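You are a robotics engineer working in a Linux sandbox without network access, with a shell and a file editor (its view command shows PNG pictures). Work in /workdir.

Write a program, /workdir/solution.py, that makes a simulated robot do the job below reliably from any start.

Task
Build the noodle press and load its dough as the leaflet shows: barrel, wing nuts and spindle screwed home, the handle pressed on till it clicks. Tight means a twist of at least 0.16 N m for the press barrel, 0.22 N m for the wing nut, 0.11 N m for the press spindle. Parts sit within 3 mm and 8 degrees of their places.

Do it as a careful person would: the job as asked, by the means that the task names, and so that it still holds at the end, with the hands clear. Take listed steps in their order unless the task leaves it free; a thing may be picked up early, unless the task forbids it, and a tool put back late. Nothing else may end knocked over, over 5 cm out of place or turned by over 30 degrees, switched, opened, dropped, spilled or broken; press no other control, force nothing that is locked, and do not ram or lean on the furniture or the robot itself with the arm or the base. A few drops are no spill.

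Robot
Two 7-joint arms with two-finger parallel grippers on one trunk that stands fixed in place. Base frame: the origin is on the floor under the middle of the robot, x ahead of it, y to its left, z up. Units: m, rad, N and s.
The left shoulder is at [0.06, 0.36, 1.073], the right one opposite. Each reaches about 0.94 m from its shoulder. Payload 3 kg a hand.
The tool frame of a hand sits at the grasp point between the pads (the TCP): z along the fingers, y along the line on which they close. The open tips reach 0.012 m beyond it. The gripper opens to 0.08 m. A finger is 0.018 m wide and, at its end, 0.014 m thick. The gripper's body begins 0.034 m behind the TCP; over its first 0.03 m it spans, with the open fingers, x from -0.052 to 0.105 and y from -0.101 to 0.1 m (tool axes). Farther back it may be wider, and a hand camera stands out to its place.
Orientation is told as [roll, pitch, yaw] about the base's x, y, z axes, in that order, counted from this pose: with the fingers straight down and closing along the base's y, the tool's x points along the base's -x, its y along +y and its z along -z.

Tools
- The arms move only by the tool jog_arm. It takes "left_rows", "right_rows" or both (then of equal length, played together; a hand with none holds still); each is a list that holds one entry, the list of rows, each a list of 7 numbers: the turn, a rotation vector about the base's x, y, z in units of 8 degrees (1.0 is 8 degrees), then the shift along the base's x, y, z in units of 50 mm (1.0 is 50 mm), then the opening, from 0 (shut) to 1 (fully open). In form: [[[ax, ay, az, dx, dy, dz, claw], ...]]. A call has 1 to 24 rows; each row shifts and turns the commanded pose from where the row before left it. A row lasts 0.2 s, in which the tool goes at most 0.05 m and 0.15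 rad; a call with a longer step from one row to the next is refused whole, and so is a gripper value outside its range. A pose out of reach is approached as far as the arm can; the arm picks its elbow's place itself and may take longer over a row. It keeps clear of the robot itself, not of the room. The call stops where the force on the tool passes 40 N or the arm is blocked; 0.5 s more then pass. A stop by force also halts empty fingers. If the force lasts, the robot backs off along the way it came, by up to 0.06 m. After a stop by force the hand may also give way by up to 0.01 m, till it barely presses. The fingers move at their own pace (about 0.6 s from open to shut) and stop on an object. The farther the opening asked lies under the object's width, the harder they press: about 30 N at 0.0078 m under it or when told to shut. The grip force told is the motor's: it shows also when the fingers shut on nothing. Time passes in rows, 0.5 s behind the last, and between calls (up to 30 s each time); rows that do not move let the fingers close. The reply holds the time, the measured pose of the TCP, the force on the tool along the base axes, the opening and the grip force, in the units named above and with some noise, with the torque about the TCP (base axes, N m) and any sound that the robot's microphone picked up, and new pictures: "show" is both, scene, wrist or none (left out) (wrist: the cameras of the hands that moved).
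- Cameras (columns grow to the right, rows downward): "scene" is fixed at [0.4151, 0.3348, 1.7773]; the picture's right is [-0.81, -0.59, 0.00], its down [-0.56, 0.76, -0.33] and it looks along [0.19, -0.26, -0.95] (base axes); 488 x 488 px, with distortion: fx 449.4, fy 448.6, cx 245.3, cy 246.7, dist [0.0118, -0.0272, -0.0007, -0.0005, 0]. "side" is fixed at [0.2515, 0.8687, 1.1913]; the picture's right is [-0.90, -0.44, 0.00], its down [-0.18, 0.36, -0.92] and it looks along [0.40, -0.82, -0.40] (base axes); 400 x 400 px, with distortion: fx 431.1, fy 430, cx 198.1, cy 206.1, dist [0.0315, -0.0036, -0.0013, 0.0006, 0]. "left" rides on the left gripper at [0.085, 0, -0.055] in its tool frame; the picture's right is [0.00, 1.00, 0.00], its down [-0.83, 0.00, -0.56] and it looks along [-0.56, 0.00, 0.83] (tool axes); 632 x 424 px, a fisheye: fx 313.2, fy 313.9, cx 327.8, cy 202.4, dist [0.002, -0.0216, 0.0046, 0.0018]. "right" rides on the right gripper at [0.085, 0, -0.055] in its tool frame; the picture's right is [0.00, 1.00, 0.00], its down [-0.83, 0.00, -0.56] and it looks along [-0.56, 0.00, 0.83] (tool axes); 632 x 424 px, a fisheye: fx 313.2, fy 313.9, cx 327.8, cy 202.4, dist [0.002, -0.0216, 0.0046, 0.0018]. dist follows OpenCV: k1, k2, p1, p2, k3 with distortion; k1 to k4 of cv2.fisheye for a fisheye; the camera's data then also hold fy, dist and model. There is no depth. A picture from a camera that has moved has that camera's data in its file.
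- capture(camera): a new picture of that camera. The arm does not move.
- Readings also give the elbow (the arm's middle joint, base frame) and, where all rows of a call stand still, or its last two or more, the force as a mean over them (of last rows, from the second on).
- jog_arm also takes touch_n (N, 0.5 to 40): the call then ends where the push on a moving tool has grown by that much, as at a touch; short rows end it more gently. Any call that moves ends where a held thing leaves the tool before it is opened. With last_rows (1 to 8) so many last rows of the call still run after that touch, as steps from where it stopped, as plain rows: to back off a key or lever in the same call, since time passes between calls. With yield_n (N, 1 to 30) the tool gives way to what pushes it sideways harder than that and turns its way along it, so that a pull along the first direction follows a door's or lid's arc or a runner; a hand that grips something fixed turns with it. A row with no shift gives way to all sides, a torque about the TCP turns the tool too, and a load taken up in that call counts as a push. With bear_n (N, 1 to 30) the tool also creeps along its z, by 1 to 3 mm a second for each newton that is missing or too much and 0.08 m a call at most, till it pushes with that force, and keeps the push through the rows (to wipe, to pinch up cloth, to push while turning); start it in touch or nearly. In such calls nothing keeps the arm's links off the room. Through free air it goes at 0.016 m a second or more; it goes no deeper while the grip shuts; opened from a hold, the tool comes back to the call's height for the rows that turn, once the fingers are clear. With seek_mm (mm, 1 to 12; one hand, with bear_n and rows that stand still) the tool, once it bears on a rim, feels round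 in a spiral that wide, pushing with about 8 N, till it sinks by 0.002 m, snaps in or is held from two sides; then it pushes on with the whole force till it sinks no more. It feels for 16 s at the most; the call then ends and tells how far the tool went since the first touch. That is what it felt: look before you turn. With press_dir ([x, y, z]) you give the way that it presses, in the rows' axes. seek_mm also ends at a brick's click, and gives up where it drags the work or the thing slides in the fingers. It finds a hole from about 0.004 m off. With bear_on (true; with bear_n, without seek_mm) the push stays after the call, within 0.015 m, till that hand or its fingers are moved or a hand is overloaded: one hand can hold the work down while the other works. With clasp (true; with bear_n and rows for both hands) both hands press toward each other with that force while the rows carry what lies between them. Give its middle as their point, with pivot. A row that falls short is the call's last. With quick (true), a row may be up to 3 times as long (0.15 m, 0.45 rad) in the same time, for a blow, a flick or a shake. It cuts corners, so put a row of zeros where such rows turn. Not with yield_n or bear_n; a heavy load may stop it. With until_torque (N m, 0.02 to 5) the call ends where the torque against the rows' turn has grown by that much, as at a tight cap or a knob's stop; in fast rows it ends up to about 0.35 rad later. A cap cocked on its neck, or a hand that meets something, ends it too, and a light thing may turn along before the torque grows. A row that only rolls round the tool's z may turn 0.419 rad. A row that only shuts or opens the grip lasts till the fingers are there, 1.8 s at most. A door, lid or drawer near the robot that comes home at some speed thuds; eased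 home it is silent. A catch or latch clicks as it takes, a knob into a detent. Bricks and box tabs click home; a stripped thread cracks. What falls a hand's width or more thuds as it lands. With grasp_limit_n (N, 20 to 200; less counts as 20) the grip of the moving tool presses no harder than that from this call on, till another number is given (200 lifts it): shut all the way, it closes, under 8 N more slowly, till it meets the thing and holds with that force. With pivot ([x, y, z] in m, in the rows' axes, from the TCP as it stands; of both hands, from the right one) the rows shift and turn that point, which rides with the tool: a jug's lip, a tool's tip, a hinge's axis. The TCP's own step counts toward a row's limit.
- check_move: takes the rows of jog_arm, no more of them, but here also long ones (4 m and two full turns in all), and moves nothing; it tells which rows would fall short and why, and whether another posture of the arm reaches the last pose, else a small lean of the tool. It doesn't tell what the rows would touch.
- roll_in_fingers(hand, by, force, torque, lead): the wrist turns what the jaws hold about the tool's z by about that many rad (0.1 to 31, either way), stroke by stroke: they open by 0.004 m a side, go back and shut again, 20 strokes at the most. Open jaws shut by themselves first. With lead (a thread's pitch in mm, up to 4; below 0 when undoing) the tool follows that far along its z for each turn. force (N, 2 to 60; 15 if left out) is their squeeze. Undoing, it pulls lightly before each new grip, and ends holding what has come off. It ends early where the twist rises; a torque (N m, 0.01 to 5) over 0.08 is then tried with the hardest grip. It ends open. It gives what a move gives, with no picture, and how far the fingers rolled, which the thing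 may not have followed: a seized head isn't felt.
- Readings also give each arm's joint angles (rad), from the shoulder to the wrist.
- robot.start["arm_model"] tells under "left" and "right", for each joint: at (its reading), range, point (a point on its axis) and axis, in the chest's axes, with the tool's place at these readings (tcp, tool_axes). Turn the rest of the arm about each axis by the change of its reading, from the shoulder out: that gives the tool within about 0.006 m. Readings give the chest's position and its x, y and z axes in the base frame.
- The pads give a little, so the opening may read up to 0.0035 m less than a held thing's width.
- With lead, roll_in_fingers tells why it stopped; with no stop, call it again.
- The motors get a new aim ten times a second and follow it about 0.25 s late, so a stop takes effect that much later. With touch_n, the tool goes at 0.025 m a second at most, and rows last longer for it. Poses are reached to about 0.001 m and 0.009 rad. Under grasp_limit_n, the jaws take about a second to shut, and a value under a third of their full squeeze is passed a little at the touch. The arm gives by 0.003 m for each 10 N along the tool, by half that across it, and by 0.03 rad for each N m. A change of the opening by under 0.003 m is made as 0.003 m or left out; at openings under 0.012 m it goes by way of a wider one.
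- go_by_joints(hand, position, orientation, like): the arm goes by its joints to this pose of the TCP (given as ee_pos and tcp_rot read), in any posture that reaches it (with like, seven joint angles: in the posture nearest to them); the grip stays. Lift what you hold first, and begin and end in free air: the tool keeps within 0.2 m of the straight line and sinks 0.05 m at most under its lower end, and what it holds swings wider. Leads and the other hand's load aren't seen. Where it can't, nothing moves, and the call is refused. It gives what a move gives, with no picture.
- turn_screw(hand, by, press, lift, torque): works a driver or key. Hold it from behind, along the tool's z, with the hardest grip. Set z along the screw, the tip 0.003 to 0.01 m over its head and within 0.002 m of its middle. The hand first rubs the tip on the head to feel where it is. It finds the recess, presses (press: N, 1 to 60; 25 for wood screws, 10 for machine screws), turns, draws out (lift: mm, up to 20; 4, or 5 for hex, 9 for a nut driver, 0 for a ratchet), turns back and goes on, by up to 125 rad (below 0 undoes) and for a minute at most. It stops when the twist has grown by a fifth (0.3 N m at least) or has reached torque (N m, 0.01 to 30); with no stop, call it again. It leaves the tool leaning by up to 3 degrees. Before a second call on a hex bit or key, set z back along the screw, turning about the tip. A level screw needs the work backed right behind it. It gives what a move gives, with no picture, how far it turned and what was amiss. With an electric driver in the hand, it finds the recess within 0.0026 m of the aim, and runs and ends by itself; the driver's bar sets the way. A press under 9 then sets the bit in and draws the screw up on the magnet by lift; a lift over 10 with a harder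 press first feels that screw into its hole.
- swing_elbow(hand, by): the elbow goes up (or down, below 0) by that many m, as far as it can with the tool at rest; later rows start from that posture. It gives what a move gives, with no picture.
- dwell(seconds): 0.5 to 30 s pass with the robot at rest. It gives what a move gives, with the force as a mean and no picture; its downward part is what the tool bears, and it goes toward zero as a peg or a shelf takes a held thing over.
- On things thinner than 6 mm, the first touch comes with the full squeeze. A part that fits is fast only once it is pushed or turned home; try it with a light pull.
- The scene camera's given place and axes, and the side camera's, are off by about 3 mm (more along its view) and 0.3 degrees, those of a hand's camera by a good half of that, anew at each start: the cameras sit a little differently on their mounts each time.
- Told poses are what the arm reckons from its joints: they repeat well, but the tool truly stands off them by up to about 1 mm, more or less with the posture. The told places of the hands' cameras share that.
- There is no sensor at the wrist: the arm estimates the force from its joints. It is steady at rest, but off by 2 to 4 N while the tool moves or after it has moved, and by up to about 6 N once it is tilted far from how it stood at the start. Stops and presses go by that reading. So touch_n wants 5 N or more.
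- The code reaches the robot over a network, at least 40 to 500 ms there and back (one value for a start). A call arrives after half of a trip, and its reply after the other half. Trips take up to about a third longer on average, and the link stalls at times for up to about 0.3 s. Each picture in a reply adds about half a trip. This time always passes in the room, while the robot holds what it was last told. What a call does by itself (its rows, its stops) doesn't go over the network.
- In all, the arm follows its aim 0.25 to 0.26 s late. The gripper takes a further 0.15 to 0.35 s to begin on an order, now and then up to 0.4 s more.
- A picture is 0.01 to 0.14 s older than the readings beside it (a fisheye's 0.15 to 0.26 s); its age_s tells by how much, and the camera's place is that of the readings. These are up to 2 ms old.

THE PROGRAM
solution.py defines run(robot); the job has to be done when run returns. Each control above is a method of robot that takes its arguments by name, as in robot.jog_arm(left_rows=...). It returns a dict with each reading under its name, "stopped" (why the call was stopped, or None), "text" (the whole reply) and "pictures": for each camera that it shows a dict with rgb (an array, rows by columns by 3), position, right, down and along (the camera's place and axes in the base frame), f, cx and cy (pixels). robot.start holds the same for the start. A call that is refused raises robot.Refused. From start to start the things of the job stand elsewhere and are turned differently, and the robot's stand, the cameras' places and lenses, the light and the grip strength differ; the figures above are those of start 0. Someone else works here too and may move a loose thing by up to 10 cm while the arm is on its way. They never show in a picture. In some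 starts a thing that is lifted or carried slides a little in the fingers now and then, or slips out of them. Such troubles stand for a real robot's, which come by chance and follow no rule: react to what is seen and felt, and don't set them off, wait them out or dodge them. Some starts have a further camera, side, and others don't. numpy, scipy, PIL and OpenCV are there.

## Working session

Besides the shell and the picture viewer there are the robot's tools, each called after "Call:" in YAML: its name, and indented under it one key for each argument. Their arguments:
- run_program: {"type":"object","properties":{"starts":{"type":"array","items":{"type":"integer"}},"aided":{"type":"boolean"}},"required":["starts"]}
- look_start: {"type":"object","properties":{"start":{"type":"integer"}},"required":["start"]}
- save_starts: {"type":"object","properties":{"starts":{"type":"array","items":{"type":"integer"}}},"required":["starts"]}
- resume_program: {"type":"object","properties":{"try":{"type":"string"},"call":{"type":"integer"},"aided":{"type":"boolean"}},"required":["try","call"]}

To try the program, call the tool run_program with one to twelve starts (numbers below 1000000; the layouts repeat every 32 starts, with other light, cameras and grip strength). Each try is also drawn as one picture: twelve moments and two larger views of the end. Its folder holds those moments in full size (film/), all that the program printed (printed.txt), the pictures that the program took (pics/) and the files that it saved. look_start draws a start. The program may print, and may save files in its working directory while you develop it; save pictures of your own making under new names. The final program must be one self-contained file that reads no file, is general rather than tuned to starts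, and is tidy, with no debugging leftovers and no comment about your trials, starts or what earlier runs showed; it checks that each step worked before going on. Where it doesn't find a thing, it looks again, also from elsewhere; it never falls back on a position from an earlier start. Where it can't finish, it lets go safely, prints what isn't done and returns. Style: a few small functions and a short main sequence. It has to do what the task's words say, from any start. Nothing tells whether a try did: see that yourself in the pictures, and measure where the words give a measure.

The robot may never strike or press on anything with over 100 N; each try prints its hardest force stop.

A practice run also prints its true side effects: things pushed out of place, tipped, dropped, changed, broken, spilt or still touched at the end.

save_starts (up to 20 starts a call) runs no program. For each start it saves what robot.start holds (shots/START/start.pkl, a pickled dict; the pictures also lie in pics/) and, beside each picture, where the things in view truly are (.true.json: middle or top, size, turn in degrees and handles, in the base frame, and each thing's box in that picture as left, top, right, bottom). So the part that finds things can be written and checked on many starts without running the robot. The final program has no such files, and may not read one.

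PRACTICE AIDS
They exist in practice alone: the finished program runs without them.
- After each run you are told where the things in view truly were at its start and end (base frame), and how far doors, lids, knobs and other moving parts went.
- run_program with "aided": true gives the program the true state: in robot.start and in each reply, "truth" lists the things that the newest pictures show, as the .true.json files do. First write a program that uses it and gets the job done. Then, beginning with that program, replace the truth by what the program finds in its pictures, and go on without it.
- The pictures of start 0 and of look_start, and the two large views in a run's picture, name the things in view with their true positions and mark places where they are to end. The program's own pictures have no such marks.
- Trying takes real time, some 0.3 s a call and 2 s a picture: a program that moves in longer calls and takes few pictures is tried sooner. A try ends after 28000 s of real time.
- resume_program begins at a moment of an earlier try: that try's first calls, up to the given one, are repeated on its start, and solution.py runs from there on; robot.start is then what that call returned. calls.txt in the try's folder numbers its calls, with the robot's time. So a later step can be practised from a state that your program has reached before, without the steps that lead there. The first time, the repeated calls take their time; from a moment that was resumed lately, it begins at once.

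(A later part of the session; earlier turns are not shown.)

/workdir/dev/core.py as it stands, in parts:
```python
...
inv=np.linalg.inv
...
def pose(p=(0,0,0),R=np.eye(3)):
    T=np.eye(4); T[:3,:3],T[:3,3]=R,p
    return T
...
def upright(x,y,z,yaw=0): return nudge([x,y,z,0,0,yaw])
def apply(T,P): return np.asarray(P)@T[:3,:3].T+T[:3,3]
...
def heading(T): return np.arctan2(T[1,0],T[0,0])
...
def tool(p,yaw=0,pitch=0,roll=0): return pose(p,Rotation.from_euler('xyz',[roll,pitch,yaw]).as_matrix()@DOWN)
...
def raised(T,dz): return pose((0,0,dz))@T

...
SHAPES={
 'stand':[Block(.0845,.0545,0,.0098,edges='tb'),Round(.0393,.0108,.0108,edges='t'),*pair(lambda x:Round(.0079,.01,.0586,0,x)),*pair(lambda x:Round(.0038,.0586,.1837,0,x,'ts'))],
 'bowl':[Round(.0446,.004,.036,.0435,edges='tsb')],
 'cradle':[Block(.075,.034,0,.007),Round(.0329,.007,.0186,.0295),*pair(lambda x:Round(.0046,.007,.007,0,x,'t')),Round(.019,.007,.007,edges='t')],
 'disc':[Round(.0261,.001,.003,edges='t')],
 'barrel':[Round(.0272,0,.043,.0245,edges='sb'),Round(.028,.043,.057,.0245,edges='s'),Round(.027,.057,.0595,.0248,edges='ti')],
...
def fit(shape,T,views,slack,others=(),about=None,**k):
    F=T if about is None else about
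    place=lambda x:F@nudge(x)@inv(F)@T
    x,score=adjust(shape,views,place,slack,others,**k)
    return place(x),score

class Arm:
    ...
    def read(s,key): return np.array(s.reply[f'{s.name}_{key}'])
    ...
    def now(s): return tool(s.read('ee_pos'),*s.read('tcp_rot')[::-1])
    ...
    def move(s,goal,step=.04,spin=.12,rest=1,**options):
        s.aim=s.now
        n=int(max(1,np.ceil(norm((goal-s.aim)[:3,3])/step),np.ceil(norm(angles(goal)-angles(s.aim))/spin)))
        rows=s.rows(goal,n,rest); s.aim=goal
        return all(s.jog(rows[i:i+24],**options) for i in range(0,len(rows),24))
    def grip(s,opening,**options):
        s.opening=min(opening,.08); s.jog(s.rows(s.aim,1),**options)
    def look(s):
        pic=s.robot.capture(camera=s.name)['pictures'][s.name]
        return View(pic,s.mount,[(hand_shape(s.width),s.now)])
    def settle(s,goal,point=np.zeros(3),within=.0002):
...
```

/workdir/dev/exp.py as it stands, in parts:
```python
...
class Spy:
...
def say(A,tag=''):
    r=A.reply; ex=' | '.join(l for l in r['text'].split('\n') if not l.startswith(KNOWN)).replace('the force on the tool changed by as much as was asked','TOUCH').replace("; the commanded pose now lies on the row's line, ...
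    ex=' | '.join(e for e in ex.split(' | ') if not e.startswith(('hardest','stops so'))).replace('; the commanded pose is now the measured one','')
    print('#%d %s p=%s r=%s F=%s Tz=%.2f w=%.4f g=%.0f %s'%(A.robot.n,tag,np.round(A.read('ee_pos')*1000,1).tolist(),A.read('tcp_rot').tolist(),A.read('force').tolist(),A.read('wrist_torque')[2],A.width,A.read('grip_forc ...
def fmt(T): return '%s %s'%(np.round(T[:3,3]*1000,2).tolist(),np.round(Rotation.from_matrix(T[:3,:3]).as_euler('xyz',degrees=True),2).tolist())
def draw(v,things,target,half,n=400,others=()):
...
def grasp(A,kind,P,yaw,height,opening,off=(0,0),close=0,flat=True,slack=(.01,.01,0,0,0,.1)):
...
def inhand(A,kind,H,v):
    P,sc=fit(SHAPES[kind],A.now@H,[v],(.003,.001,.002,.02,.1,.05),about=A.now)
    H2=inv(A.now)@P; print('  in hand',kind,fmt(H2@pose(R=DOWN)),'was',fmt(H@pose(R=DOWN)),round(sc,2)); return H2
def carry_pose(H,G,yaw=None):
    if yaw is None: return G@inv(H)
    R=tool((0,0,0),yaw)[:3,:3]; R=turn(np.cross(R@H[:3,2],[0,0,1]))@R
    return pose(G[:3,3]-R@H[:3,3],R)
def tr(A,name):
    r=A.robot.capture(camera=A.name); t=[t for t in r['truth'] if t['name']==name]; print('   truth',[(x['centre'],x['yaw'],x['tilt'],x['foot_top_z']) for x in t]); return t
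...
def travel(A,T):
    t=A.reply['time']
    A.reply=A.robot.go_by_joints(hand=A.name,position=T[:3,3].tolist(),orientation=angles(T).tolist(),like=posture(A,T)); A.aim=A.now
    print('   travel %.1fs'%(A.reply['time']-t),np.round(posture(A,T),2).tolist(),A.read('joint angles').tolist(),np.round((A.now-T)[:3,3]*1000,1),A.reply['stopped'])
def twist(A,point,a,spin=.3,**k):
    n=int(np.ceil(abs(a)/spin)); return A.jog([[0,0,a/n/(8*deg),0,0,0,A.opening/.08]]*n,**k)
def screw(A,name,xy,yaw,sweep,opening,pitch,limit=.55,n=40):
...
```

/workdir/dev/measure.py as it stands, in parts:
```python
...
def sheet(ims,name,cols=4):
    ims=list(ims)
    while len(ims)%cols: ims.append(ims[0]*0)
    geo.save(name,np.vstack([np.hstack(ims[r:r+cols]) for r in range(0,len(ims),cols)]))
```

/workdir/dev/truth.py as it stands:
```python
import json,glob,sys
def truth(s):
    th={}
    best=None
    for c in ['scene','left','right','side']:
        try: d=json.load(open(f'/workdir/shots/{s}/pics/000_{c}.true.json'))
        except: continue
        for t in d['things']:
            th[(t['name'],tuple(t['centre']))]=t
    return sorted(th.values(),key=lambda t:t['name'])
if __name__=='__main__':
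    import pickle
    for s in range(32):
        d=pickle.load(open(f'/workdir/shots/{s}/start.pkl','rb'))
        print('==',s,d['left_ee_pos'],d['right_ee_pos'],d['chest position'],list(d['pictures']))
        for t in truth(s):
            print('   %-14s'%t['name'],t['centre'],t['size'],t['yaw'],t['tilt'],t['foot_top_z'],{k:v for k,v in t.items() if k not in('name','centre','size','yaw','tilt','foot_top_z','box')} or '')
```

```bash
cd /workdir; cat runs/021_start5/printed.txt | cut -c1-150 | sed 's/, (\[0.49, -0.28.*//' | head -42;  tail -2 runs/021_start5/calls.txt
```

```text
   travel 4.5s [0.52, -0.07, 0.0, 2.34, 0.0, 0.86, -1.05] [0.396, -0.068, 0.122, 2.346, 0.007, 0.864, -1.056] [-0.5  0.   0.2] None
nut at [490.56, -114.74, 744.0] [0.0, 0.0, 88.52] 0.73
#13 gripped p=[490.9, -115.1, 761.0] r=[0.002, -0.003, 1.571] F=[0.3, 0.6, -0.7] Tz=0.11 w=0.0160 g=30 
#14 lifted p=[490.5, -115.3, 990.6] r=[0.002, -0.003, 1.571] F=[-0.5, -0.3, -0.8] Tz=-0.08 w=0.0160 g=30 
   travel 2.1s [0.67, 0.2, 0.0, 2.02, 0.0, 0.92, -1.95] [0.611, 0.199, 0.058, 2.025, -0.014, 0.916, -1.937] [-0.4  0.3  0. ] None
  in hand nut [0.25, -0.18, 15.62] [0.49, 1.89, 1.33] was [-0.31, 0.3, 17.0] [0.12, 0.17, 1.49] 0.69
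  stand [526.58, 62.5, 740.01] [0.04, 0.05, -95.25] 0.72
#23 thread p=[521.1, 2.5, 932.9] r=[0.004, -0.035, 2.621] F=[-0.9, -0.2, -0.9] Tz=0.09 w=0.0160 g=30 stopped in row 8 (right hand): TOUCH
[59.74, -0.16, 177.32] [-0.15, -0.12, -115.75]
   truth [([0.52, 0.003, 0.926], -29.0, 0, [0.915, 0.936])
#25 turn p=[520.9, 2.6, 932.7] r=[0.002, -0.002, -0.525] F=[-0.6, 0.0, -0.6] Tz=-0.06 w=0.0160 g=30 
   truth [([0.52, 0.003, 0.925], 152.0, 0, [0.915, 0.936])
#31 turn p=[520.1, 2.9, 931.9] r=[0.0, 0.003, -0.529] F=[-4.2, 0.3, -0.1] Tz=0.10 w=0.0160 g=30 
   truth [([0.52, 0.003, 0.925], -27.0, 0, [0.914, 0.935])
#37 turn p=[521.3, 2.4, 931.4] r=[0.002, -0.005, -0.529] F=[-0.7, -2.5, -0.9] Tz=0.11 w=0.0158 g=30 
   truth [([0.52, 0.003, 0.924], 153.0, 0, [0.914, 0.935])
#43 turn p=[520.8, 2.6, 930.8] r=[0.0, -0.002, -0.523] F=[0.5, -1.1, -0.6] Tz=-0.17 w=0.0158 g=30 
   truth [([0.52, 0.003, 0.923], -27.0, 0, [0.913, 0.934])
#49 turn p=[521.2, 2.3, 929.2] r=[0.002, -0.005, -0.527] F=[-0.6, -0.5, -0.2] Tz=-0.06 w=0.0160 g=30 
   truth [([0.52, 0.003, 0.923], 154.0, 0, [0.912, 0.933])
#55 turn p=[521.3, 2.2, 929.5] r=[0.0, 0.002, -0.524] F=[-0.1, -0.1, -1.4] Tz=0.01 w=0.0158 g=29 
   truth [([0.52, 0.003, 0.922], -25.0, 0, [0.912, 0.933])
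#61 turn p=[520.6, 2.5, 928.6] r=[0.003, 0.0, -0.522] F=[-0.6, 0.0, -3.5] Tz=0.03 w=0.0160 g=30 
   truth [([0.52, 0.003, 0.922], 156.0, 0, [0.911, 0.932])
#67 turn p=[520.8, 2.2, 927.4] r=[0.0, 0.002, -0.526] F=[-0.5, -1.4, -0.8] Tz=0.08 w=0.0160 g=30 
   truth [([0.52, 0.003, 0.921], -24.0, 0, [0.91, 0.931])
#73 turn p=[520.2, 2.7, 926.7] r=[-0.002, 0.0, -0.523] F=[-3.4, 1.1, -1.3] Tz=0.21 w=0.0160 g=30 
   truth [([0.52, 0.003, 0.92], 158.0, 0, [0.91, 0.931])
#79 turn p=[520.8, 2.4, 927.0] r=[0.005, 0.0, -0.523] F=[-0.2, -0.1, -2.1] Tz=0.18 w=0.0155 g=30 
   truth [([0.52, 0.003, 0.92], -19.0, 0, [0.909, 0.93])
#85 turn p=[520.9, 2.3, 926.5] r=[0.002, 0.0, -0.525] F=[-0.7, 0.3, -1.5] Tz=-0.07 w=0.0150 g=30 
   truth [([0.52, 0.003, 0.919], 170.0, 0, [0.909, 0.93])
#91 turn p=[520.8, 2.4, 924.6] r=[0.0, 0.0, -0.52] F=[-3.8, -1.1, -2.2] Tz=0.05 w=0.0152 g=30 
   truth [([0.52, 0.003, 0.918], -9.0, 0, [0.908, 0.929])
#97 turn p=[520.6, 2.9, 925.2] r=[0.0, -0.002, 1.778] F=[-0.7, 0.2, -0.7] Tz=0.19 w=0.0155 g=30 stopped in row 7 (right hand): the torque grew by the 
   truth [([0.52, 0.003, 0.918], -47.0, 0, [0.908, 0.929])
total 2205.486440797078
#99 step p=[520.6, 2.8, 925.2] r=[-0.002, -0.002, 1.745] F=[-0.2, -1.3, -0.3] Tz=0.35 w=0.0160 g=30 
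#100 step p=[520.6, 2.7, 925.2] r=[-0.002, -0.002, 1.707] F=[-0.2, -1.1, -1.4] Tz=0.38 w=0.0160 g=30 
#101 step p=[520.6, 2.7, 925.2] r=[-0.002, -0.002, 1.67] F=[-0.3, -0.9, -1.2] Tz=0.45 w=0.0160 g=30 
   truth [([0.52, 0.003, 0.918], -51.0, 0, [0.908, 0.929])
#103 step p=[520.6, 2.6, 925.2] r=[0.0, -0.002, 1.627] F=[-0.3, -1.5, -1.6] Tz=0.65 w=0.0160 g=30 
468 729.1 s jog_arm
469 729.3 s capture
```

View /workdir/view/t.png

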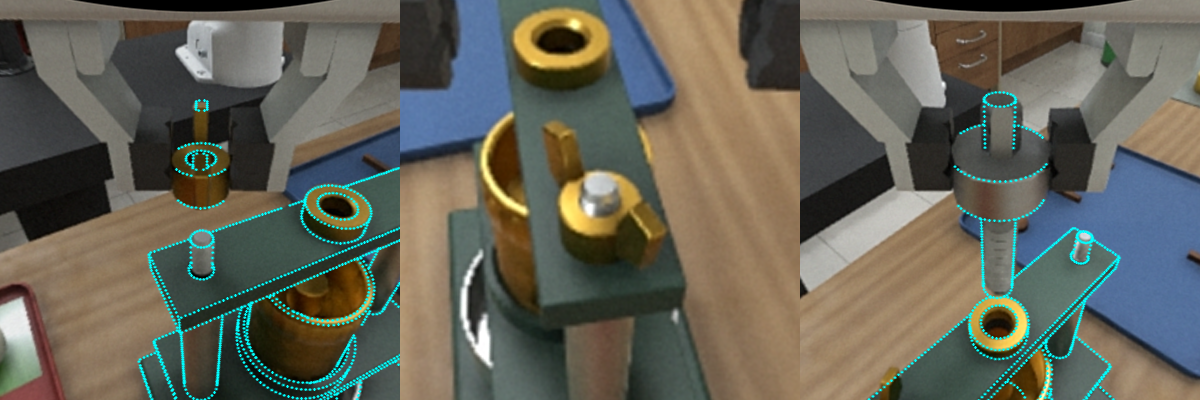

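```bash
cd /workdir
cat > solution.py <<'EOF'
import sys; sys.path.insert(0,'/workdir/dev')
from exp import *
def run(robot):
    robot=Spy(robot); L=Arm(robot,'left'); R=Arm(robot,'right'); ims=[]
    SL,S,L.mount,R.mount=pickle.load(open('/workdir/dev/state014.pkl','rb')); sy=heading(S)
    S,H=pickle.load(open('/workdir/dev/state021.pkl','rb')); R.opening=0
    screw(R,'press spindle',(R.now@H)[:2,3],130*deg,np.pi-1e-3,.038,.002,n=16,limit=.45)
    for k in range(24):
        twist(R,None,-.04,.04); say(R,'step')
        if k%3==2: tr(R,'press spindle')
        if R.read('wrist_torque')[2]>.9: break
    R.grip(.046); R.move(raised(R.now,.03)); ims.append(draw(R.look(),[],apply(S,[0,0,.21]),.03,600)); R.move(raised(R.now,.03))
    measure.sheet(ims,'t.png',1)
EOF
```

```text
(no output)
```

Call:
resume_program:
  try: "runs/021_start5"
  call: 468
  aided: true

```text
start 5: the program ran to its end; ended at 889 s after 110 calls; force stops 0; side effects: none; picture: runs/022_start5/film.png
truly, at the start (base frame, m): press stand middle [0.526, 0.063, 0.832], turned -95.0 degrees; noodle bowl middle [0.505, 0.41, 0.762], turned -90.0 degrees; barrel cradle middle [0.402, 0.374, 0.762], turned -90.0 degrees; noodle disc middle [0.403, 0.246, 0.755], turned -90.0 degrees; press piston middle [0.4, -0.285, 0.758], turned -90.0 degrees; press bridge middle [0.488, 0.496, 0.749], turned -176.0 degrees; dough lump middle [0.4, -0.117, 0.756], turned -90.0 degrees; spacer tube middle [0.595, -0.11, 0.789], turned -90.0 degrees; dough lump middle [0.4, -0.192, 0.756], turned -90.0 degrees; spacer tube middle [0.595, -0.165, 0.789], turned -90.0 degrees; press barrel middle [0.5, 0.275, 0.774], turned -90.0 degrees; wing nut middle [0.49, -0.115, 0.754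], turned -90.0 degrees; wing nut middle [0.49, -0.28, 0.754], turned -90.0 degrees; press spindle middle [0.515, -0.205, 0.782], turned -90.0 degrees; press handle middle [0.595, -0.255, 0.753], turned -90.0 degrees; red tray middle [0.495, -0.2, 0.755], turned -90.0 degrees
truly, at the end (base frame, m): press stand middle [0.526, 0.062, 0.832], turned -96.0 degrees; noodle bowl middle [0.526, 0.062, 0.77], turned -95.0 degrees; barrel cradle middle [0.527, 0.061, 0.809], turned -96.0 degrees; press piston middle [0.526, 0.061, 0.85], turned -44.0 degrees; press bridge middle [0.527, 0.061, 0.907], turned 84.0 degrees; dough lump middle [0.4, -0.117, 0.756], turned -90.0 degrees; spacer tube middle [0.532, 0.122, 0.853], turned -96.0 degrees; spacer tube middle [0.52, 0.002, 0.853], turned -96.0 degrees; press barrel middle [0.527, 0.061, 0.842], turned -133.0 degrees; wing nut middle [0.52, 0.002, 0.918], turned -69.0 degrees; wing nut middle [0.49, -0.28, 0.754], turned -90.0 degrees; press spindle middle [0.527, 0.061, 0.928], turned 11.0 degrees; press handle middle [0.595, -0.255, 0.753], turned -90.0 degrees; blue tray middle [0.488, 0.335, 0.746], turned -90.0 degrees; leaflet middle [0.83, 0.04, 0.873], turned -97.0 degrees; red tray middle [0.495, -0.2, 0.755], turned -90.0 degrees
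 0, [0.89, 0.966])]
#79 step p=[526.6, 62.1, 951.9] r=[-0.001, 0.002, 2.03] F=[1.0, 0.6, -1.7] Tz=0.38 w=0.0267 g=30 
#80 step p=[526.6, 62.2, 951.9] r=[-0.001, 0.002, 1.986] F=[0.5, 0.1, -1.9] Tz=0.27 w=0.0267 g=30 
#81 step p=[526.7, 62.1, 951.9] r=[-0.002, 0.002, 1.948] F=[0.8, -1.4, -1.9] Tz=0.41 w=0.0267 g=30 
   truth [([0.526, 0.061, 0.928], 11.0, 0, [0.89, 0.966])]
#83 step p=[526.7, 62.2, 951.9] r=[-0.002, 0.002, 1.908] F=[1.0, -1.0, -0.9] Tz=0.47 w=0.0267 g=30 
#84 step p=[526.8, 62.1, 952.0] r=[-0.002, 0.0, 1.874] F=[0.9, -0.7, -1.4] Tz=0.57 w=0.0267 g=30 
#85 step p=[526.8, 62.2, 952.0] r=[-0.002, 0.0, 1.831] F=[0.3, -0.6, -0.7] Tz=0.49 w=0.0267 g=30 
   truth [([0.526, 0.061, 0.928], 11.0, 0, [0.89, 0.966])]
#87 step p=[526.9, 62.2, 952.1] r=[-0.002, 0.0, 1.791] F=[0.5, 1.3, -0.3] Tz=0.44 w=0.0267 g=30 
#88 step p=[527.1, 61.8, 952.1] r=[-0.002, 0.0, 1.751] F=[0.3, -1.2, 0.1] Tz=0.33 w=0.0267 g=30 
#89 step p=[527.1, 62.0, 952.1] r=[-0.002, 0.0, 1.71] F=[1.0, 0.2, -0.7] Tz=0.37 w=0.0267 g=30 
   truth [([0.526, 0.061, 0.928], 11.0, 0, [0.89, 0.966])]
#91 step p=[527.1, 61.8, 952.1] r=[-0.002, 0.0, 1.667] F=[0.3, 0.1, -1.1] Tz=0.31 w=0.0267 g=30 
#92 step p=[527.2, 61.7, 952.2] r=[-0.002, 0.0, 1.627] F=[0.2, 0.4, -1.7] Tz=0.35 w=0.0267 g=30 
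#93 step p=[527.2, 61.7, 952.3] r=[-0.003, 0.0, 1.588] F=[3.8, 1.2, -1.6] Tz=0.36 w=0.0267 g=30 
   truth [([0.526, 0.061, 0.928], 11.0, 0, [0.89, 0.966])]
#95 step p=[527.2, 61.9, 952.3] r=[-0.003, -0.002, 1.553] F=[3.9, 2.1, -1.4] Tz=0.45 w=0.0267 g=30 
#96 step p=[527.2, 62.1, 952.4] r=[-0.005, -0.004, 1.509] F=[3.6, 1.3, -0.4] Tz=0.31 w=0.0267 g=30 
#97 step p=[527.2, 62.2, 952.5] r=[-0.002, 0.004, 1.468] F=[3.9, 3.3, -0.5] Tz=0.29 w=0.0267 g=30 
   truth [([0.526, 0.061, 0.928], 11.0, 0, [0.89, 0.966])]
#99 step p=[527.2, 62.0, 952.5] r=[-0.003, 0.002, 1.426] F=[3.5, 0.9, -1.0] Tz=0.28 w=0.0267 g=30 
#100 step p=[527.2, 61.7, 952.5] r=[-0.003, 0.0, 1.39] F=[3.5, 0.2, -0.2] Tz=0.22 w=0.0267 g=30 
#101 step p=[527.1, 61.4, 952.5] r=[-0.004, -0.002, 1.346] F=[1.5, -0.8, -1.6] Tz=0.23 w=0.0267 g=30 
   truth [([0.526, 0.061, 0.928], 11.0, 0, [0.89, 0.966])]
#103 step p=[527.2, 61.4, 952.5] r=[-0.003, 0.0, 1.311] F=[-0.1, -0.6, -1.7] Tz=0.18 w=0.0267 g=30 
#104 step p=[527.2, 61.3, 952.6] r=[-0.002, 0.0, 1.272] F=[-1.3, -1.8, 1.0] Tz=0.16 w=0.0267 g=30 
#105 step p=[527.2, 61.3, 952.6] r=[-0.004, 0.0, 1.234] F=[3.1, 0.3, 0.4] Tz=0.20 w=0.0267 g=30 
   truth [([0.526, 0.061, 0.928], 11.0, 0, [0.89, 0.966])]
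```

```bash
cd /workdir; cat runs/022_start5/printed.txt | cut -c1-150 | sed 's/, (\[0.49, -0.28.*//' | head -42;  tail -2 runs/022_start5/calls.txt
```

```text
#1 turn p=[528.2, 60.2, 963.5] r=[-0.002, -0.003, -0.878] F=[0.2, -5.0, -2.5] Tz=0.05 w=0.0265 g=30 
   truth [([0.527, 0.061, 0.937], -169.0, 0, [0.899, 0.975])]
#7 turn p=[527.7, 60.5, 962.5] r=[0.002, 0.002, -0.878] F=[-1.4, -3.9, 4.0] Tz=-0.10 w=0.0265 g=30 
   truth [([0.527, 0.061, 0.936], 11.0, 0, [0.898, 0.974])]
#13 turn p=[528.0, 60.0, 960.5] r=[0.003, -0.002, -0.882] F=[3.0, -3.3, -0.6] Tz=0.00 w=0.0267 g=30 
   truth [([0.527, 0.061, 0.935], -169.0, 0, [0.897, 0.973])]
#19 turn p=[528.1, 60.0, 960.1] r=[0.002, -0.003, -0.873] F=[1.5, -3.7, -0.7] Tz=0.00 w=0.0267 g=30 
   truth [([0.527, 0.061, 0.934], 11.0, 0, [0.896, 0.973])]
#25 turn p=[528.2, 59.9, 959.7] r=[0.002, -0.004, -0.878] F=[3.4, -5.4, 3.2] Tz=-0.18 w=0.0265 g=30 
   truth [([0.527, 0.061, 0.934], -169.0, 0, [0.895, 0.972])]
#31 turn p=[527.6, 60.3, 958.2] r=[0.003, 0.003, -0.878] F=[2.9, -3.4, -0.5] Tz=-0.04 w=0.0267 g=30 
   truth [([0.526, 0.061, 0.933], 11.0, 0, [0.895, 0.971])]
#37 turn p=[528.0, 59.9, 957.1] r=[0.002, -0.001, -0.88] F=[1.7, -5.7, -2.5] Tz=-0.08 w=0.0267 g=30 
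   truth [([0.526, 0.061, 0.932], -169.0, 0, [0.894, 0.97])]
#43 turn p=[527.5, 60.9, 956.3] r=[0.002, -0.002, -0.876] F=[0.5, -3.9, -1.1] Tz=0.04 w=0.0267 g=30 
   truth [([0.527, 0.061, 0.931], 11.0, 0, [0.893, 0.969])]
#49 turn p=[527.6, 60.5, 955.4] r=[0.002, 0.001, -0.875] F=[-0.2, -2.5, -0.1] Tz=0.08 w=0.0267 g=30 
   truth [([0.526, 0.061, 0.93], -169.0, 0, [0.892, 0.968])]
#55 turn p=[528.2, 59.6, 954.5] r=[0.002, -0.003, -0.887] F=[2.4, -4.8, -1.6] Tz=-0.02 w=0.0267 g=30 
   truth [([0.526, 0.061, 0.929], 10.0, 0, [0.891, 0.968])]
#61 turn p=[527.4, 60.3, 953.2] r=[0.004, -0.002, -0.876] F=[1.5, -4.7, -1.7] Tz=-0.09 w=0.0267 g=30 
   truth [([0.526, 0.061, 0.929], -170.0, 0, [0.891, 0.967])]
#67 turn p=[528.0, 60.0, 952.8] r=[-0.002, 0.002, -0.873] F=[1.9, -6.6, 4.1] Tz=0.21 w=0.0267 g=30 
   truth [([0.526, 0.061, 0.928], 11.0, 0, [0.89, 0.966])]
#73 turn p=[526.8, 61.5, 951.9] r=[-0.002, 0.002, 2.176] F=[0.1, -0.1, -0.9] Tz=-0.14 w=0.0267 g=30 stopped in row 3 (right hand): the torque grew by 
   truth [([0.526, 0.061, 0.928], 16.0, 0, [0.89, 0.966])]
total 2165.3793951379203
#75 step p=[526.8, 61.5, 951.9] r=[-0.002, 0.002, 2.143] F=[-0.1, 0.0, -1.3] Tz=0.17 w=0.0267 g=30 
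#76 step p=[526.8, 61.5, 951.9] r=[-0.002, 0.002, 2.104] F=[0.3, 0.1, -0.6] Tz=0.20 w=0.0267 g=30 
#77 step p=[526.7, 61.7, 951.9] r=[-0.001, 0.002, 2.068] F=[0.3, -0.4, -0.8] Tz=0.40 w=0.0267 g=30 
   truth [([0.526, 0.061, 0.928], 11.0, 0, [0.89, 0.966])]
#79 step p=[526.6, 62.1, 951.9] r=[-0.001, 0.002, 2.03] F=[1.0, 0.6, -1.7] Tz=0.38 w=0.0267 g=30 
#80 step p=[526.6, 62.2, 951.9] r=[-0.001, 0.002, 1.986] F=[0.5, 0.1, -1.9] Tz=0.27 w=0.0267 g=30 
#81 step p=[526.7, 62.1, 951.9] r=[-0.002, 0.002, 1.948] F=[0.8, -1.4, -1.9] Tz=0.41 w=0.0267 g=30 
   truth [([0.526, 0.061, 0.928], 11.0, 0, [0.89, 0.966])]
#83 step p=[526.7, 62.2, 951.9] r=[-0.002, 0.002, 1.908] F=[1.0, -1.0, -0.9] Tz=0.47 w=0.0267 g=30 
#84 step p=[526.8, 62.1, 952.0] r=[-0.002, 0.0, 1.874] F=[0.9, -0.7, -1.4] Tz=0.57 w=0.0267 g=30 
#85 step p=[526.8, 62.2, 952.0] r=[-0.002, 0.0, 1.831] F=[0.3, -0.6, -0.7] Tz=0.49 w=0.0267 g=30 
   truth [([0.526, 0.061, 0.928], 11.0, 0, [0.89, 0.966])]
#87 step p=[526.9, 62.2, 952.1] r=[-0.002, 0.0, 1.791] F=[0.5, 1.3, -0.3] Tz=0.44 w=0.0267 g=30 
#88 step p=[527.1, 61.8, 952.1] r=[-0.002, 0.0, 1.751] F=[0.3, -1.2, 0.1] Tz=0.33 w=0.0267 g=30 
#89 step p=[527.1, 62.0, 952.1] r=[-0.002, 0.0, 1.71] F=[1.0, 0.2, -0.7] Tz=0.37 w=0.0267 g=30 
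577 887.7 s capture
578 889.0 s jog_arm
```

View /workdir/view/t.png

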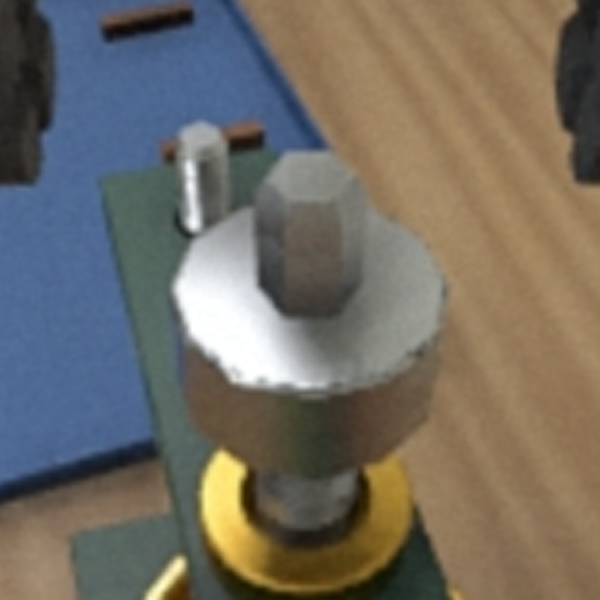

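```bash
cd /workdir
python3 -c "
import sys; sys.path.insert(0,'dev')
from truth import truth
for s in range(0,32):
    T=truth(s); print(s,[(t['name'].split()[-1],t['yaw']) for t in T if t['name'] in('press spindle','red tray','press handle','wing nut','press stand')])
"
cat > solution.py <<'EOF'
import sys; sys.path.insert(0,'/workdir/dev')
from exp import *
def run(robot):
    robot=Spy(robot); L=Arm(robot,'left'); R=Arm(robot,'right'); ims=[]
    SL,S,L.mount,R.mount=pickle.load(open('/workdir/dev/state014.pkl','rb')); sy=heading(S)
    S,H=pickle.load(open('/workdir/dev/state021.pkl','rb'))
    built=[(SHAPES[k],S@pose((x,0,z))) for k,x,z in (('bowl',0,.012),('cradle',0,.06),('barrel',0,.072),('spacer',-.06,.068),('spacer',.06,.068),('bridge',0,.158),('spindle',0,.15))]
    travel(R,tool((.595,-.255,1.03),90*deg))
    H=grasp(R,'handle',upright(.595,-.255,.744,90*deg),90*deg,.015,.038); R.move(raised(R.now,.04))
    y=sy+np.pi
    travel(R,carry_pose(H,S@pose((0,0,.28)),y)); R.move(carry_pose(H,S@pose((0,.03,.245)),y),rest=2)
    v=R.look(); H=inhand(R,'handle',H,v); G,sc=fit(SHAPES['spindle'],S@pose((0,0,.15)),[v],(.002,.002,.0003,0,0,0),[(SHAPES['handle'],R.now@H)]); print(fmt(inv(S)@G),sc)
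    ims.append(draw(v,[(SHAPES['handle'],R.now@H),(SHAPES['spindle'],G)],R.now[:3,3]-[0,0,.02],.07))
    R.settle(carry_pose(H,G@pose((0,0,.08)),y),H[:3,3]); R.move(raised(R.aim,-.022),step=.002,touch_n=5); say(R,'touch'); print(fmt(inv(S)@R.now@H)); tr(R,'press handle')
    for k in range(14):
        R.move(raised(R.now,-.001)); say(R,'push'); tr(R,'press handle')
        if R.read('force')[2]>32: break
    R.grip(.04); R.move(raised(R.now,.03)); ims.append(draw(R.look(),[],apply(S,[0,0,.22]),.05)); tr(R,'press handle')
    measure.sheet(ims,'t.png',2)
EOF
```

```text
0 [('handle', -90.0), ('spindle', -90.0), ('stand', -88.0), ('tray', -90.0), ('nut', -90.0), ('nut', -90.0)]
1 [('handle', -90.0), ('spindle', -90.0), ('stand', -66.0), ('tray', -90.0), ('nut', -90.0), ('nut', -90.0)]
2 [('handle', -90.0), ('spindle', -90.0), ('stand', -82.0), ('tray', -90.0), ('nut', -90.0), ('nut', -90.0)]
3 [('handle', -90.0), ('spindle', -90.0), ('stand', -86.0), ('tray', -90.0), ('nut', -90.0), ('nut', -90.0)]
4 [('handle', -90.0), ('spindle', -90.0), ('stand', -88.0), ('nut', -90.0), ('nut', -90.0)]
5 [('handle', -90.0), ('spindle', -90.0), ('stand', -95.0), ('tray', -90.0), ('nut', -90.0), ('nut', -90.0)]
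6 [('handle', -90.0), ('spindle', -90.0), ('stand', -75.0), ('tray', -90.0), ('nut', -90.0), ('nut', -90.0)]
7 [('handle', -87.0), ('spindle', -87.0), ('stand', -75.0), ('nut', -87.0), ('nut', -87.0)]
8 [('handle', -88.0), ('spindle', -88.0), ('stand', -95.0), ('nut', -88.0), ('nut', -88.0)]
9 [('handle', -90.0), ('spindle', -90.0), ('stand', -115.0), ('tray', -90.0), ('nut', -90.0), ('nut', -90.0)]
10 [('handle', -90.0), ('spindle', -90.0), ('stand', -98.0), ('nut', -90.0), ('nut', -90.0)]
11 [('handle', -91.0), ('spindle', -91.0), ('stand', -104.0), ('tray', -91.0), ('nut', -91.0), ('nut', -91.0)]
12 [('handle', -90.0), ('spindle', -90.0), ('stand', -107.0), ('tray', -90.0), ('nut', -90.0), ('nut', -90.0)]
13 [('handle', -90.0), ('spindle', -90.0), ('stand', -73.0), ('tray', -90.0), ('nut', -90.0), ('nut', -90.0)]
14 [('handle', -90.0), ('spindle', -90.0), ('stand', -94.0), ('nut', -90.0), ('nut', -90.0)]
15 [('handle', -95.0), ('spindle', -95.0), ('stand', -96.0), ('tray', -95.0), ('nut', -95.0), ('nut', -95.0)]
16 [('handle', -90.0), ('spindle', -90.0), ('stand', -78.0), ('nut', -90.0), ('nut', -90.0)]
17 [('handle', -90.0), ('spindle', -90.0), ('stand', -88.0), ('tray', -90.0), ('nut', -90.0), ('nut', -90.0)]
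18 [('handle', -91.0), ('spindle', -91.0), ('stand', -71.0), ('tray', -91.0), ('nut', -91.0), ('nut', -91.0)]
19 [('handle', -90.0), ('spindle', -90.0), ('stand', -97.0), ('tray', -90.0), ('nut', -90.0), ('nut', -90.0)]
20 [('handle', -90.0), ('spindle', -90.0), ('stand', -98.0), ('tray', -90.0), ('nut', -90.0), ('nut', -90.0)]
21 [('handle', -90.0), ('spindle', -90.0), ('stand', -80.0), ('tray', -90.0), ('nut', -90.0), ('nut', -90.0)]
22 [('handle', -90.0), ('spindle', -90.0), ('stand', -81.0), ('nut', -90.0), ('nut', -90.0)]
23 [('handle', -90.0), ('spindle', -90.0), ('stand', -106.0), ('tray', -90.0), ('nut', -90.0), ('nut', -90.0)]
24 [('handle', -90.0), ('spindle', -90.0), ('stand', -99.0), ('tray', -90.0), ('nut', -90.0), ('nut', -90.0)]
25 [('handle', -90.0), ('spindle', -90.0), ('stand', -81.0), ('nut', -90.0), ('nut', -90.0)]
26 [('handle', -90.0), ('spindle', -90.0), ('stand', -110.0), ('nut', -90.0), ('nut', -90.0)]
27 [('handle', -90.0), ('spindle', -90.0), ('stand', -88.0), ('tray', -90.0), ('nut', -90.0), ('nut', -90.0)]
28 [('handle', -90.0), ('spindle', -90.0), ('stand', -92.0), ('tray', -90.0), ('nut', -90.0), ('nut', -90.0)]
29 [('handle', -90.0), ('spindle', -90.0), ('stand', -70.0), ('tray', -90.0), ('nut', -90.0), ('nut', -90.0)]
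30 [('handle', -97.0), ('spindle', -97.0), ('stand', -95.0), ('nut', -97.0), ('nut', -97.0)]
31 [('handle', -90.0), ('spindle', -90.0), ('stand', -81.0), ('nut', -90.0), ('nut', -90.0)]
```

Call:
resume_program:
  try: "runs/022_start5"
  call: 578
  aided: true

```text
start 5: the program ran to its end; ended at 946 s after 57 calls; force stops 0; side effects: none; picture: runs/023_start5/film.png
truly, at the start (base frame, m): press stand middle [0.526, 0.063, 0.832], turned -95.0 degrees; noodle bowl middle [0.505, 0.41, 0.762], turned -90.0 degrees; barrel cradle middle [0.402, 0.374, 0.762], turned -90.0 degrees; noodle disc middle [0.403, 0.246, 0.755], turned -90.0 degrees; press piston middle [0.4, -0.285, 0.758], turned -90.0 degrees; press bridge middle [0.488, 0.496, 0.749], turned -176.0 degrees; dough lump middle [0.4, -0.117, 0.756], turned -90.0 degrees; spacer tube middle [0.595, -0.11, 0.789], turned -90.0 degrees; dough lump middle [0.4, -0.192, 0.756], turned -90.0 degrees; spacer tube middle [0.595, -0.165, 0.789], turned -90.0 degrees; press barrel middle [0.5, 0.275, 0.774], turned -90.0 degrees; wing nut middle [0.49, -0.115, 0.754], turned -90.0 degrees; wing nut middle [0.49, -0.28, 0.754], turned -90.0 degrees; press spindle middle [0.515, -0.205, 0.782], turned -90.0 degrees; press handle middle [0.595, -0.255, 0.753], turned -90.0 degrees; red tray middle [0.495, -0.2, 0.755], turned -90.0 degrees
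truly, at the end (base frame, m): press stand middle [0.526, 0.062, 0.832], turned -96.0 degrees; noodle bowl middle [0.526, 0.062, 0.77], turned -95.0 degrees; barrel cradle middle [0.527, 0.061, 0.809], turned -96.0 degrees; press piston middle [0.526, 0.061, 0.85], turned -44.0 degrees; press bridge middle [0.527, 0.061, 0.907], turned 84.0 degrees; dough lump middle [0.4, -0.117, 0.756], turned -90.0 degrees; spacer tube middle [0.532, 0.122, 0.853], turned -96.0 degrees; spacer tube middle [0.52, 0.002, 0.853], turned -96.0 degrees; press barrel middle [0.527, 0.061, 0.842], turned -133.0 degrees; wing nut middle [0.52, 0.002, 0.918], turned -69.0 degrees; wing nut middle [0.49, -0.28, 0.754], turned -90.0 degrees; press spindle middle [0.527, 0.061, 0.928], turned 11.0 degrees; press handle middle [0.527, 0.061, 0.961], turned -95.0 degrees; blue tray middle [0.488, 0.335, 0.746], turned -90.0 degrees; leaflet middle [0.83, 0.04, 0.873], turned -97.0 degrees; red tray middle [0.495, -0.2, 0.755], turned -90.0 degrees
, -0.7, -1.0] Tz=0.05 w=0.0235 g=30 stopped in row 11 (right hand): TOUCH
[0.3, 0.89, 214.55] [-0.29, 0.04, -179.54]
   truth [([0.527, 0.062, 0.962], -95.0, 0, [0.953, 0.971])]
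#26 push p=[527.3, 62.6, 968.3] r=[-0.005, -0.021, 1.48] F=[0.6, -0.5, 0.3] Tz=0.05 w=0.0235 g=30 
   truth [([0.527, 0.062, 0.962], -95.0, 0, [0.953, 0.971])]
#28 push p=[527.4, 62.6, 968.2] r=[-0.005, -0.021, 1.48] F=[0.6, -0.6, 2.5] Tz=0.06 w=0.0235 g=30 
   truth [([0.527, 0.062, 0.962], -95.0, 0, [0.953, 0.971])]
#30 push p=[527.5, 62.7, 968.2] r=[-0.005, -0.021, 1.48] F=[0.1, -1.0, 4.2] Tz=0.06 w=0.0235 g=30 
   truth [([0.527, 0.062, 0.962], -95.0, 0, [0.953, 0.971])]
#32 push p=[527.6, 62.7, 968.1] r=[-0.007, -0.021, 1.48] F=[-0.4, -1.5, 5.8] Tz=0.05 w=0.0235 g=30 
   truth [([0.527, 0.062, 0.962], -95.0, 0, [0.953, 0.971])]
#34 push p=[527.4, 62.7, 967.9] r=[-0.009, -0.022, 1.48] F=[0.6, -1.2, 7.1] Tz=0.05 w=0.0235 g=30 
   truth [([0.527, 0.062, 0.962], -95.0, 0, [0.952, 0.971])]
#36 push p=[527.4, 62.4, 966.8] r=[-0.006, -0.021, 1.48] F=[-2.0, -3.2, 8.8] Tz=0.14 w=0.0235 g=30 heard: snap
   truth [([0.527, 0.061, 0.961], -95.0, 0, [0.952, 0.97])]
#38 push p=[527.4, 62.4, 966.8] r=[-0.006, -0.021, 1.48] F=[-2.0, -4.6, 10.5] Tz=0.14 w=0.0235 g=30 
   truth [([0.527, 0.061, 0.961], -95.0, 0, [0.952, 0.97])]
#40 push p=[527.4, 62.4, 966.8] r=[-0.007, -0.023, 1.478] F=[-3.0, -5.3, 12.3] Tz=0.13 w=0.0235 g=30 
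   truth [([0.527, 0.061, 0.961], -95.0, 0, [0.952, 0.97])]
#42 push p=[527.4, 62.4, 966.7] r=[-0.009, -0.023, 1.478] F=[-3.4, -5.9, 13.7] Tz=0.13 w=0.0235 g=30 
   truth [([0.527, 0.061, 0.961], -95.0, 0, [0.952, 0.97])]
#44 push p=[527.4, 62.6, 966.3] r=[-0.009, -0.024, 1.48] F=[-3.8, -5.8, 15.0] Tz=0.11 w=0.0235 g=30 
   truth [([0.527, 0.061, 0.961], -95.0, 0, [0.952, 0.97])]
#46 push p=[527.6, 62.6, 966.3] r=[-0.009, -0.024, 1.48] F=[-3.8, -4.2, 15.2] Tz=0.11 w=0.0235 g=30 
   truth [([0.527, 0.061, 0.961], -95.0, 0, [0.952, 0.97])]
#48 push p=[527.3, 62.8, 965.6] r=[-0.009, -0.026, 1.48] F=[-4.3, -4.1, 15.9] Tz=0.10 w=0.0235 g=30 
   truth [([0.527, 0.061, 0.961], -95.0, 0, [0.952, 0.97])]
#50 push p=[527.2, 62.9, 965.3] r=[-0.011, -0.026, 1.48] F=[-2.3, -3.8, 16.7] Tz=0.12 w=0.0235 g=29 
   truth [([0.527, 0.061, 0.961], -95.0, 0, [0.952, 0.97])]
#52 push p=[527.3, 62.9, 965.3] r=[-0.009, -0.026, 1.48] F=[-5.4, -5.5, 18.8] Tz=0.10 w=0.0235 g=30 
   truth [([0.527, 0.061, 0.961], -95.0, 0, [0.952, 0.97])]
   truth [([0.527, 0.061, 0.961], -95.0, 0, [0.952, 0.97])]
```

```bash
cd /workdir; cat runs/023_start5/printed.txt | cut -c1-190 | head -22;  tail -1 runs/023_start5/calls.txt
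```

```text
   travel 2.8s [0.19, 0.04, 0.0, 2.14, 0.0, 0.97, -1.38] [0.271, 0.033, -0.079, 2.14, 0.007, 0.965, -1.382] [0.  0.1 0.2] None
handle at [595.68, -253.84, 744.0] [0.0, 0.0, 90.67] 0.64
#13 gripped p=[595.6, -253.9, 758.9] r=[0.004, 0.002, 1.574] F=[-0.1, -0.4, -0.6] Tz=0.07 w=0.0235 g=30 
#14 lifted p=[595.4, -254.3, 990.1] r=[0.004, 0.002, 1.574] F=[0.9, -1.0, -1.7] Tz=0.05 w=0.0235 g=30 
   travel 2.5s [0.73, 0.28, 0.0, 1.8, 0.0, 1.07, -0.74] [0.702, 0.274, 0.037, 1.799, -0.014, 1.073, -0.737] [-0.  -1.2 -0.1] None
  in hand handle [1.53, -0.15, 13.81] [0.04, 1.19, 0.13] was [-0.08, -0.14, 14.9] [0.23, -0.11, -0.49] 0.66
[-0.59, 0.43, 149.77] [0.0, 0.0, -0.0] 0.48562746732927475
#24 touch p=[527.4, 62.6, 968.4] r=[-0.005, -0.021, 1.48] F=[0.6, -0.7, -1.0] Tz=0.05 w=0.0235 g=30 stopped in row 11 (right hand): TOUCH
[0.3, 0.89, 214.55] [-0.29, 0.04, -179.54]
   truth [([0.527, 0.062, 0.962], -95.0, 0, [0.953, 0.971])]
#26 push p=[527.3, 62.6, 968.3] r=[-0.005, -0.021, 1.48] F=[0.6, -0.5, 0.3] Tz=0.05 w=0.0235 g=30 
   truth [([0.527, 0.062, 0.962], -95.0, 0, [0.953, 0.971])]
#28 push p=[527.4, 62.6, 968.2] r=[-0.005, -0.021, 1.48] F=[0.6, -0.6, 2.5] Tz=0.06 w=0.0235 g=30 
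   truth [([0.527, 0.062, 0.962], -95.0, 0, [0.953, 0.971])]
#30 push p=[527.5, 62.7, 968.2] r=[-0.005, -0.021, 1.48] F=[0.1, -1.0, 4.2] Tz=0.06 w=0.0235 g=30 
   truth [([0.527, 0.062, 0.962], -95.0, 0, [0.953, 0.971])]
#32 push p=[527.6, 62.7, 968.1] r=[-0.007, -0.021, 1.48] F=[-0.4, -1.5, 5.8] Tz=0.05 w=0.0235 g=30 
   truth [([0.527, 0.062, 0.962], -95.0, 0, [0.953, 0.971])]
#34 push p=[527.4, 62.7, 967.9] r=[-0.009, -0.022, 1.48] F=[0.6, -1.2, 7.1] Tz=0.05 w=0.0235 g=30 
   truth [([0.527, 0.062, 0.962], -95.0, 0, [0.952, 0.971])]
#36 push p=[527.4, 62.4, 966.8] r=[-0.006, -0.021, 1.48] F=[-2.0, -3.2, 8.8] Tz=0.14 w=0.0235 g=30 heard: snap
   truth [([0.527, 0.061, 0.961], -95.0, 0, [0.952, 0.97])]
635 946.0 s capture
```

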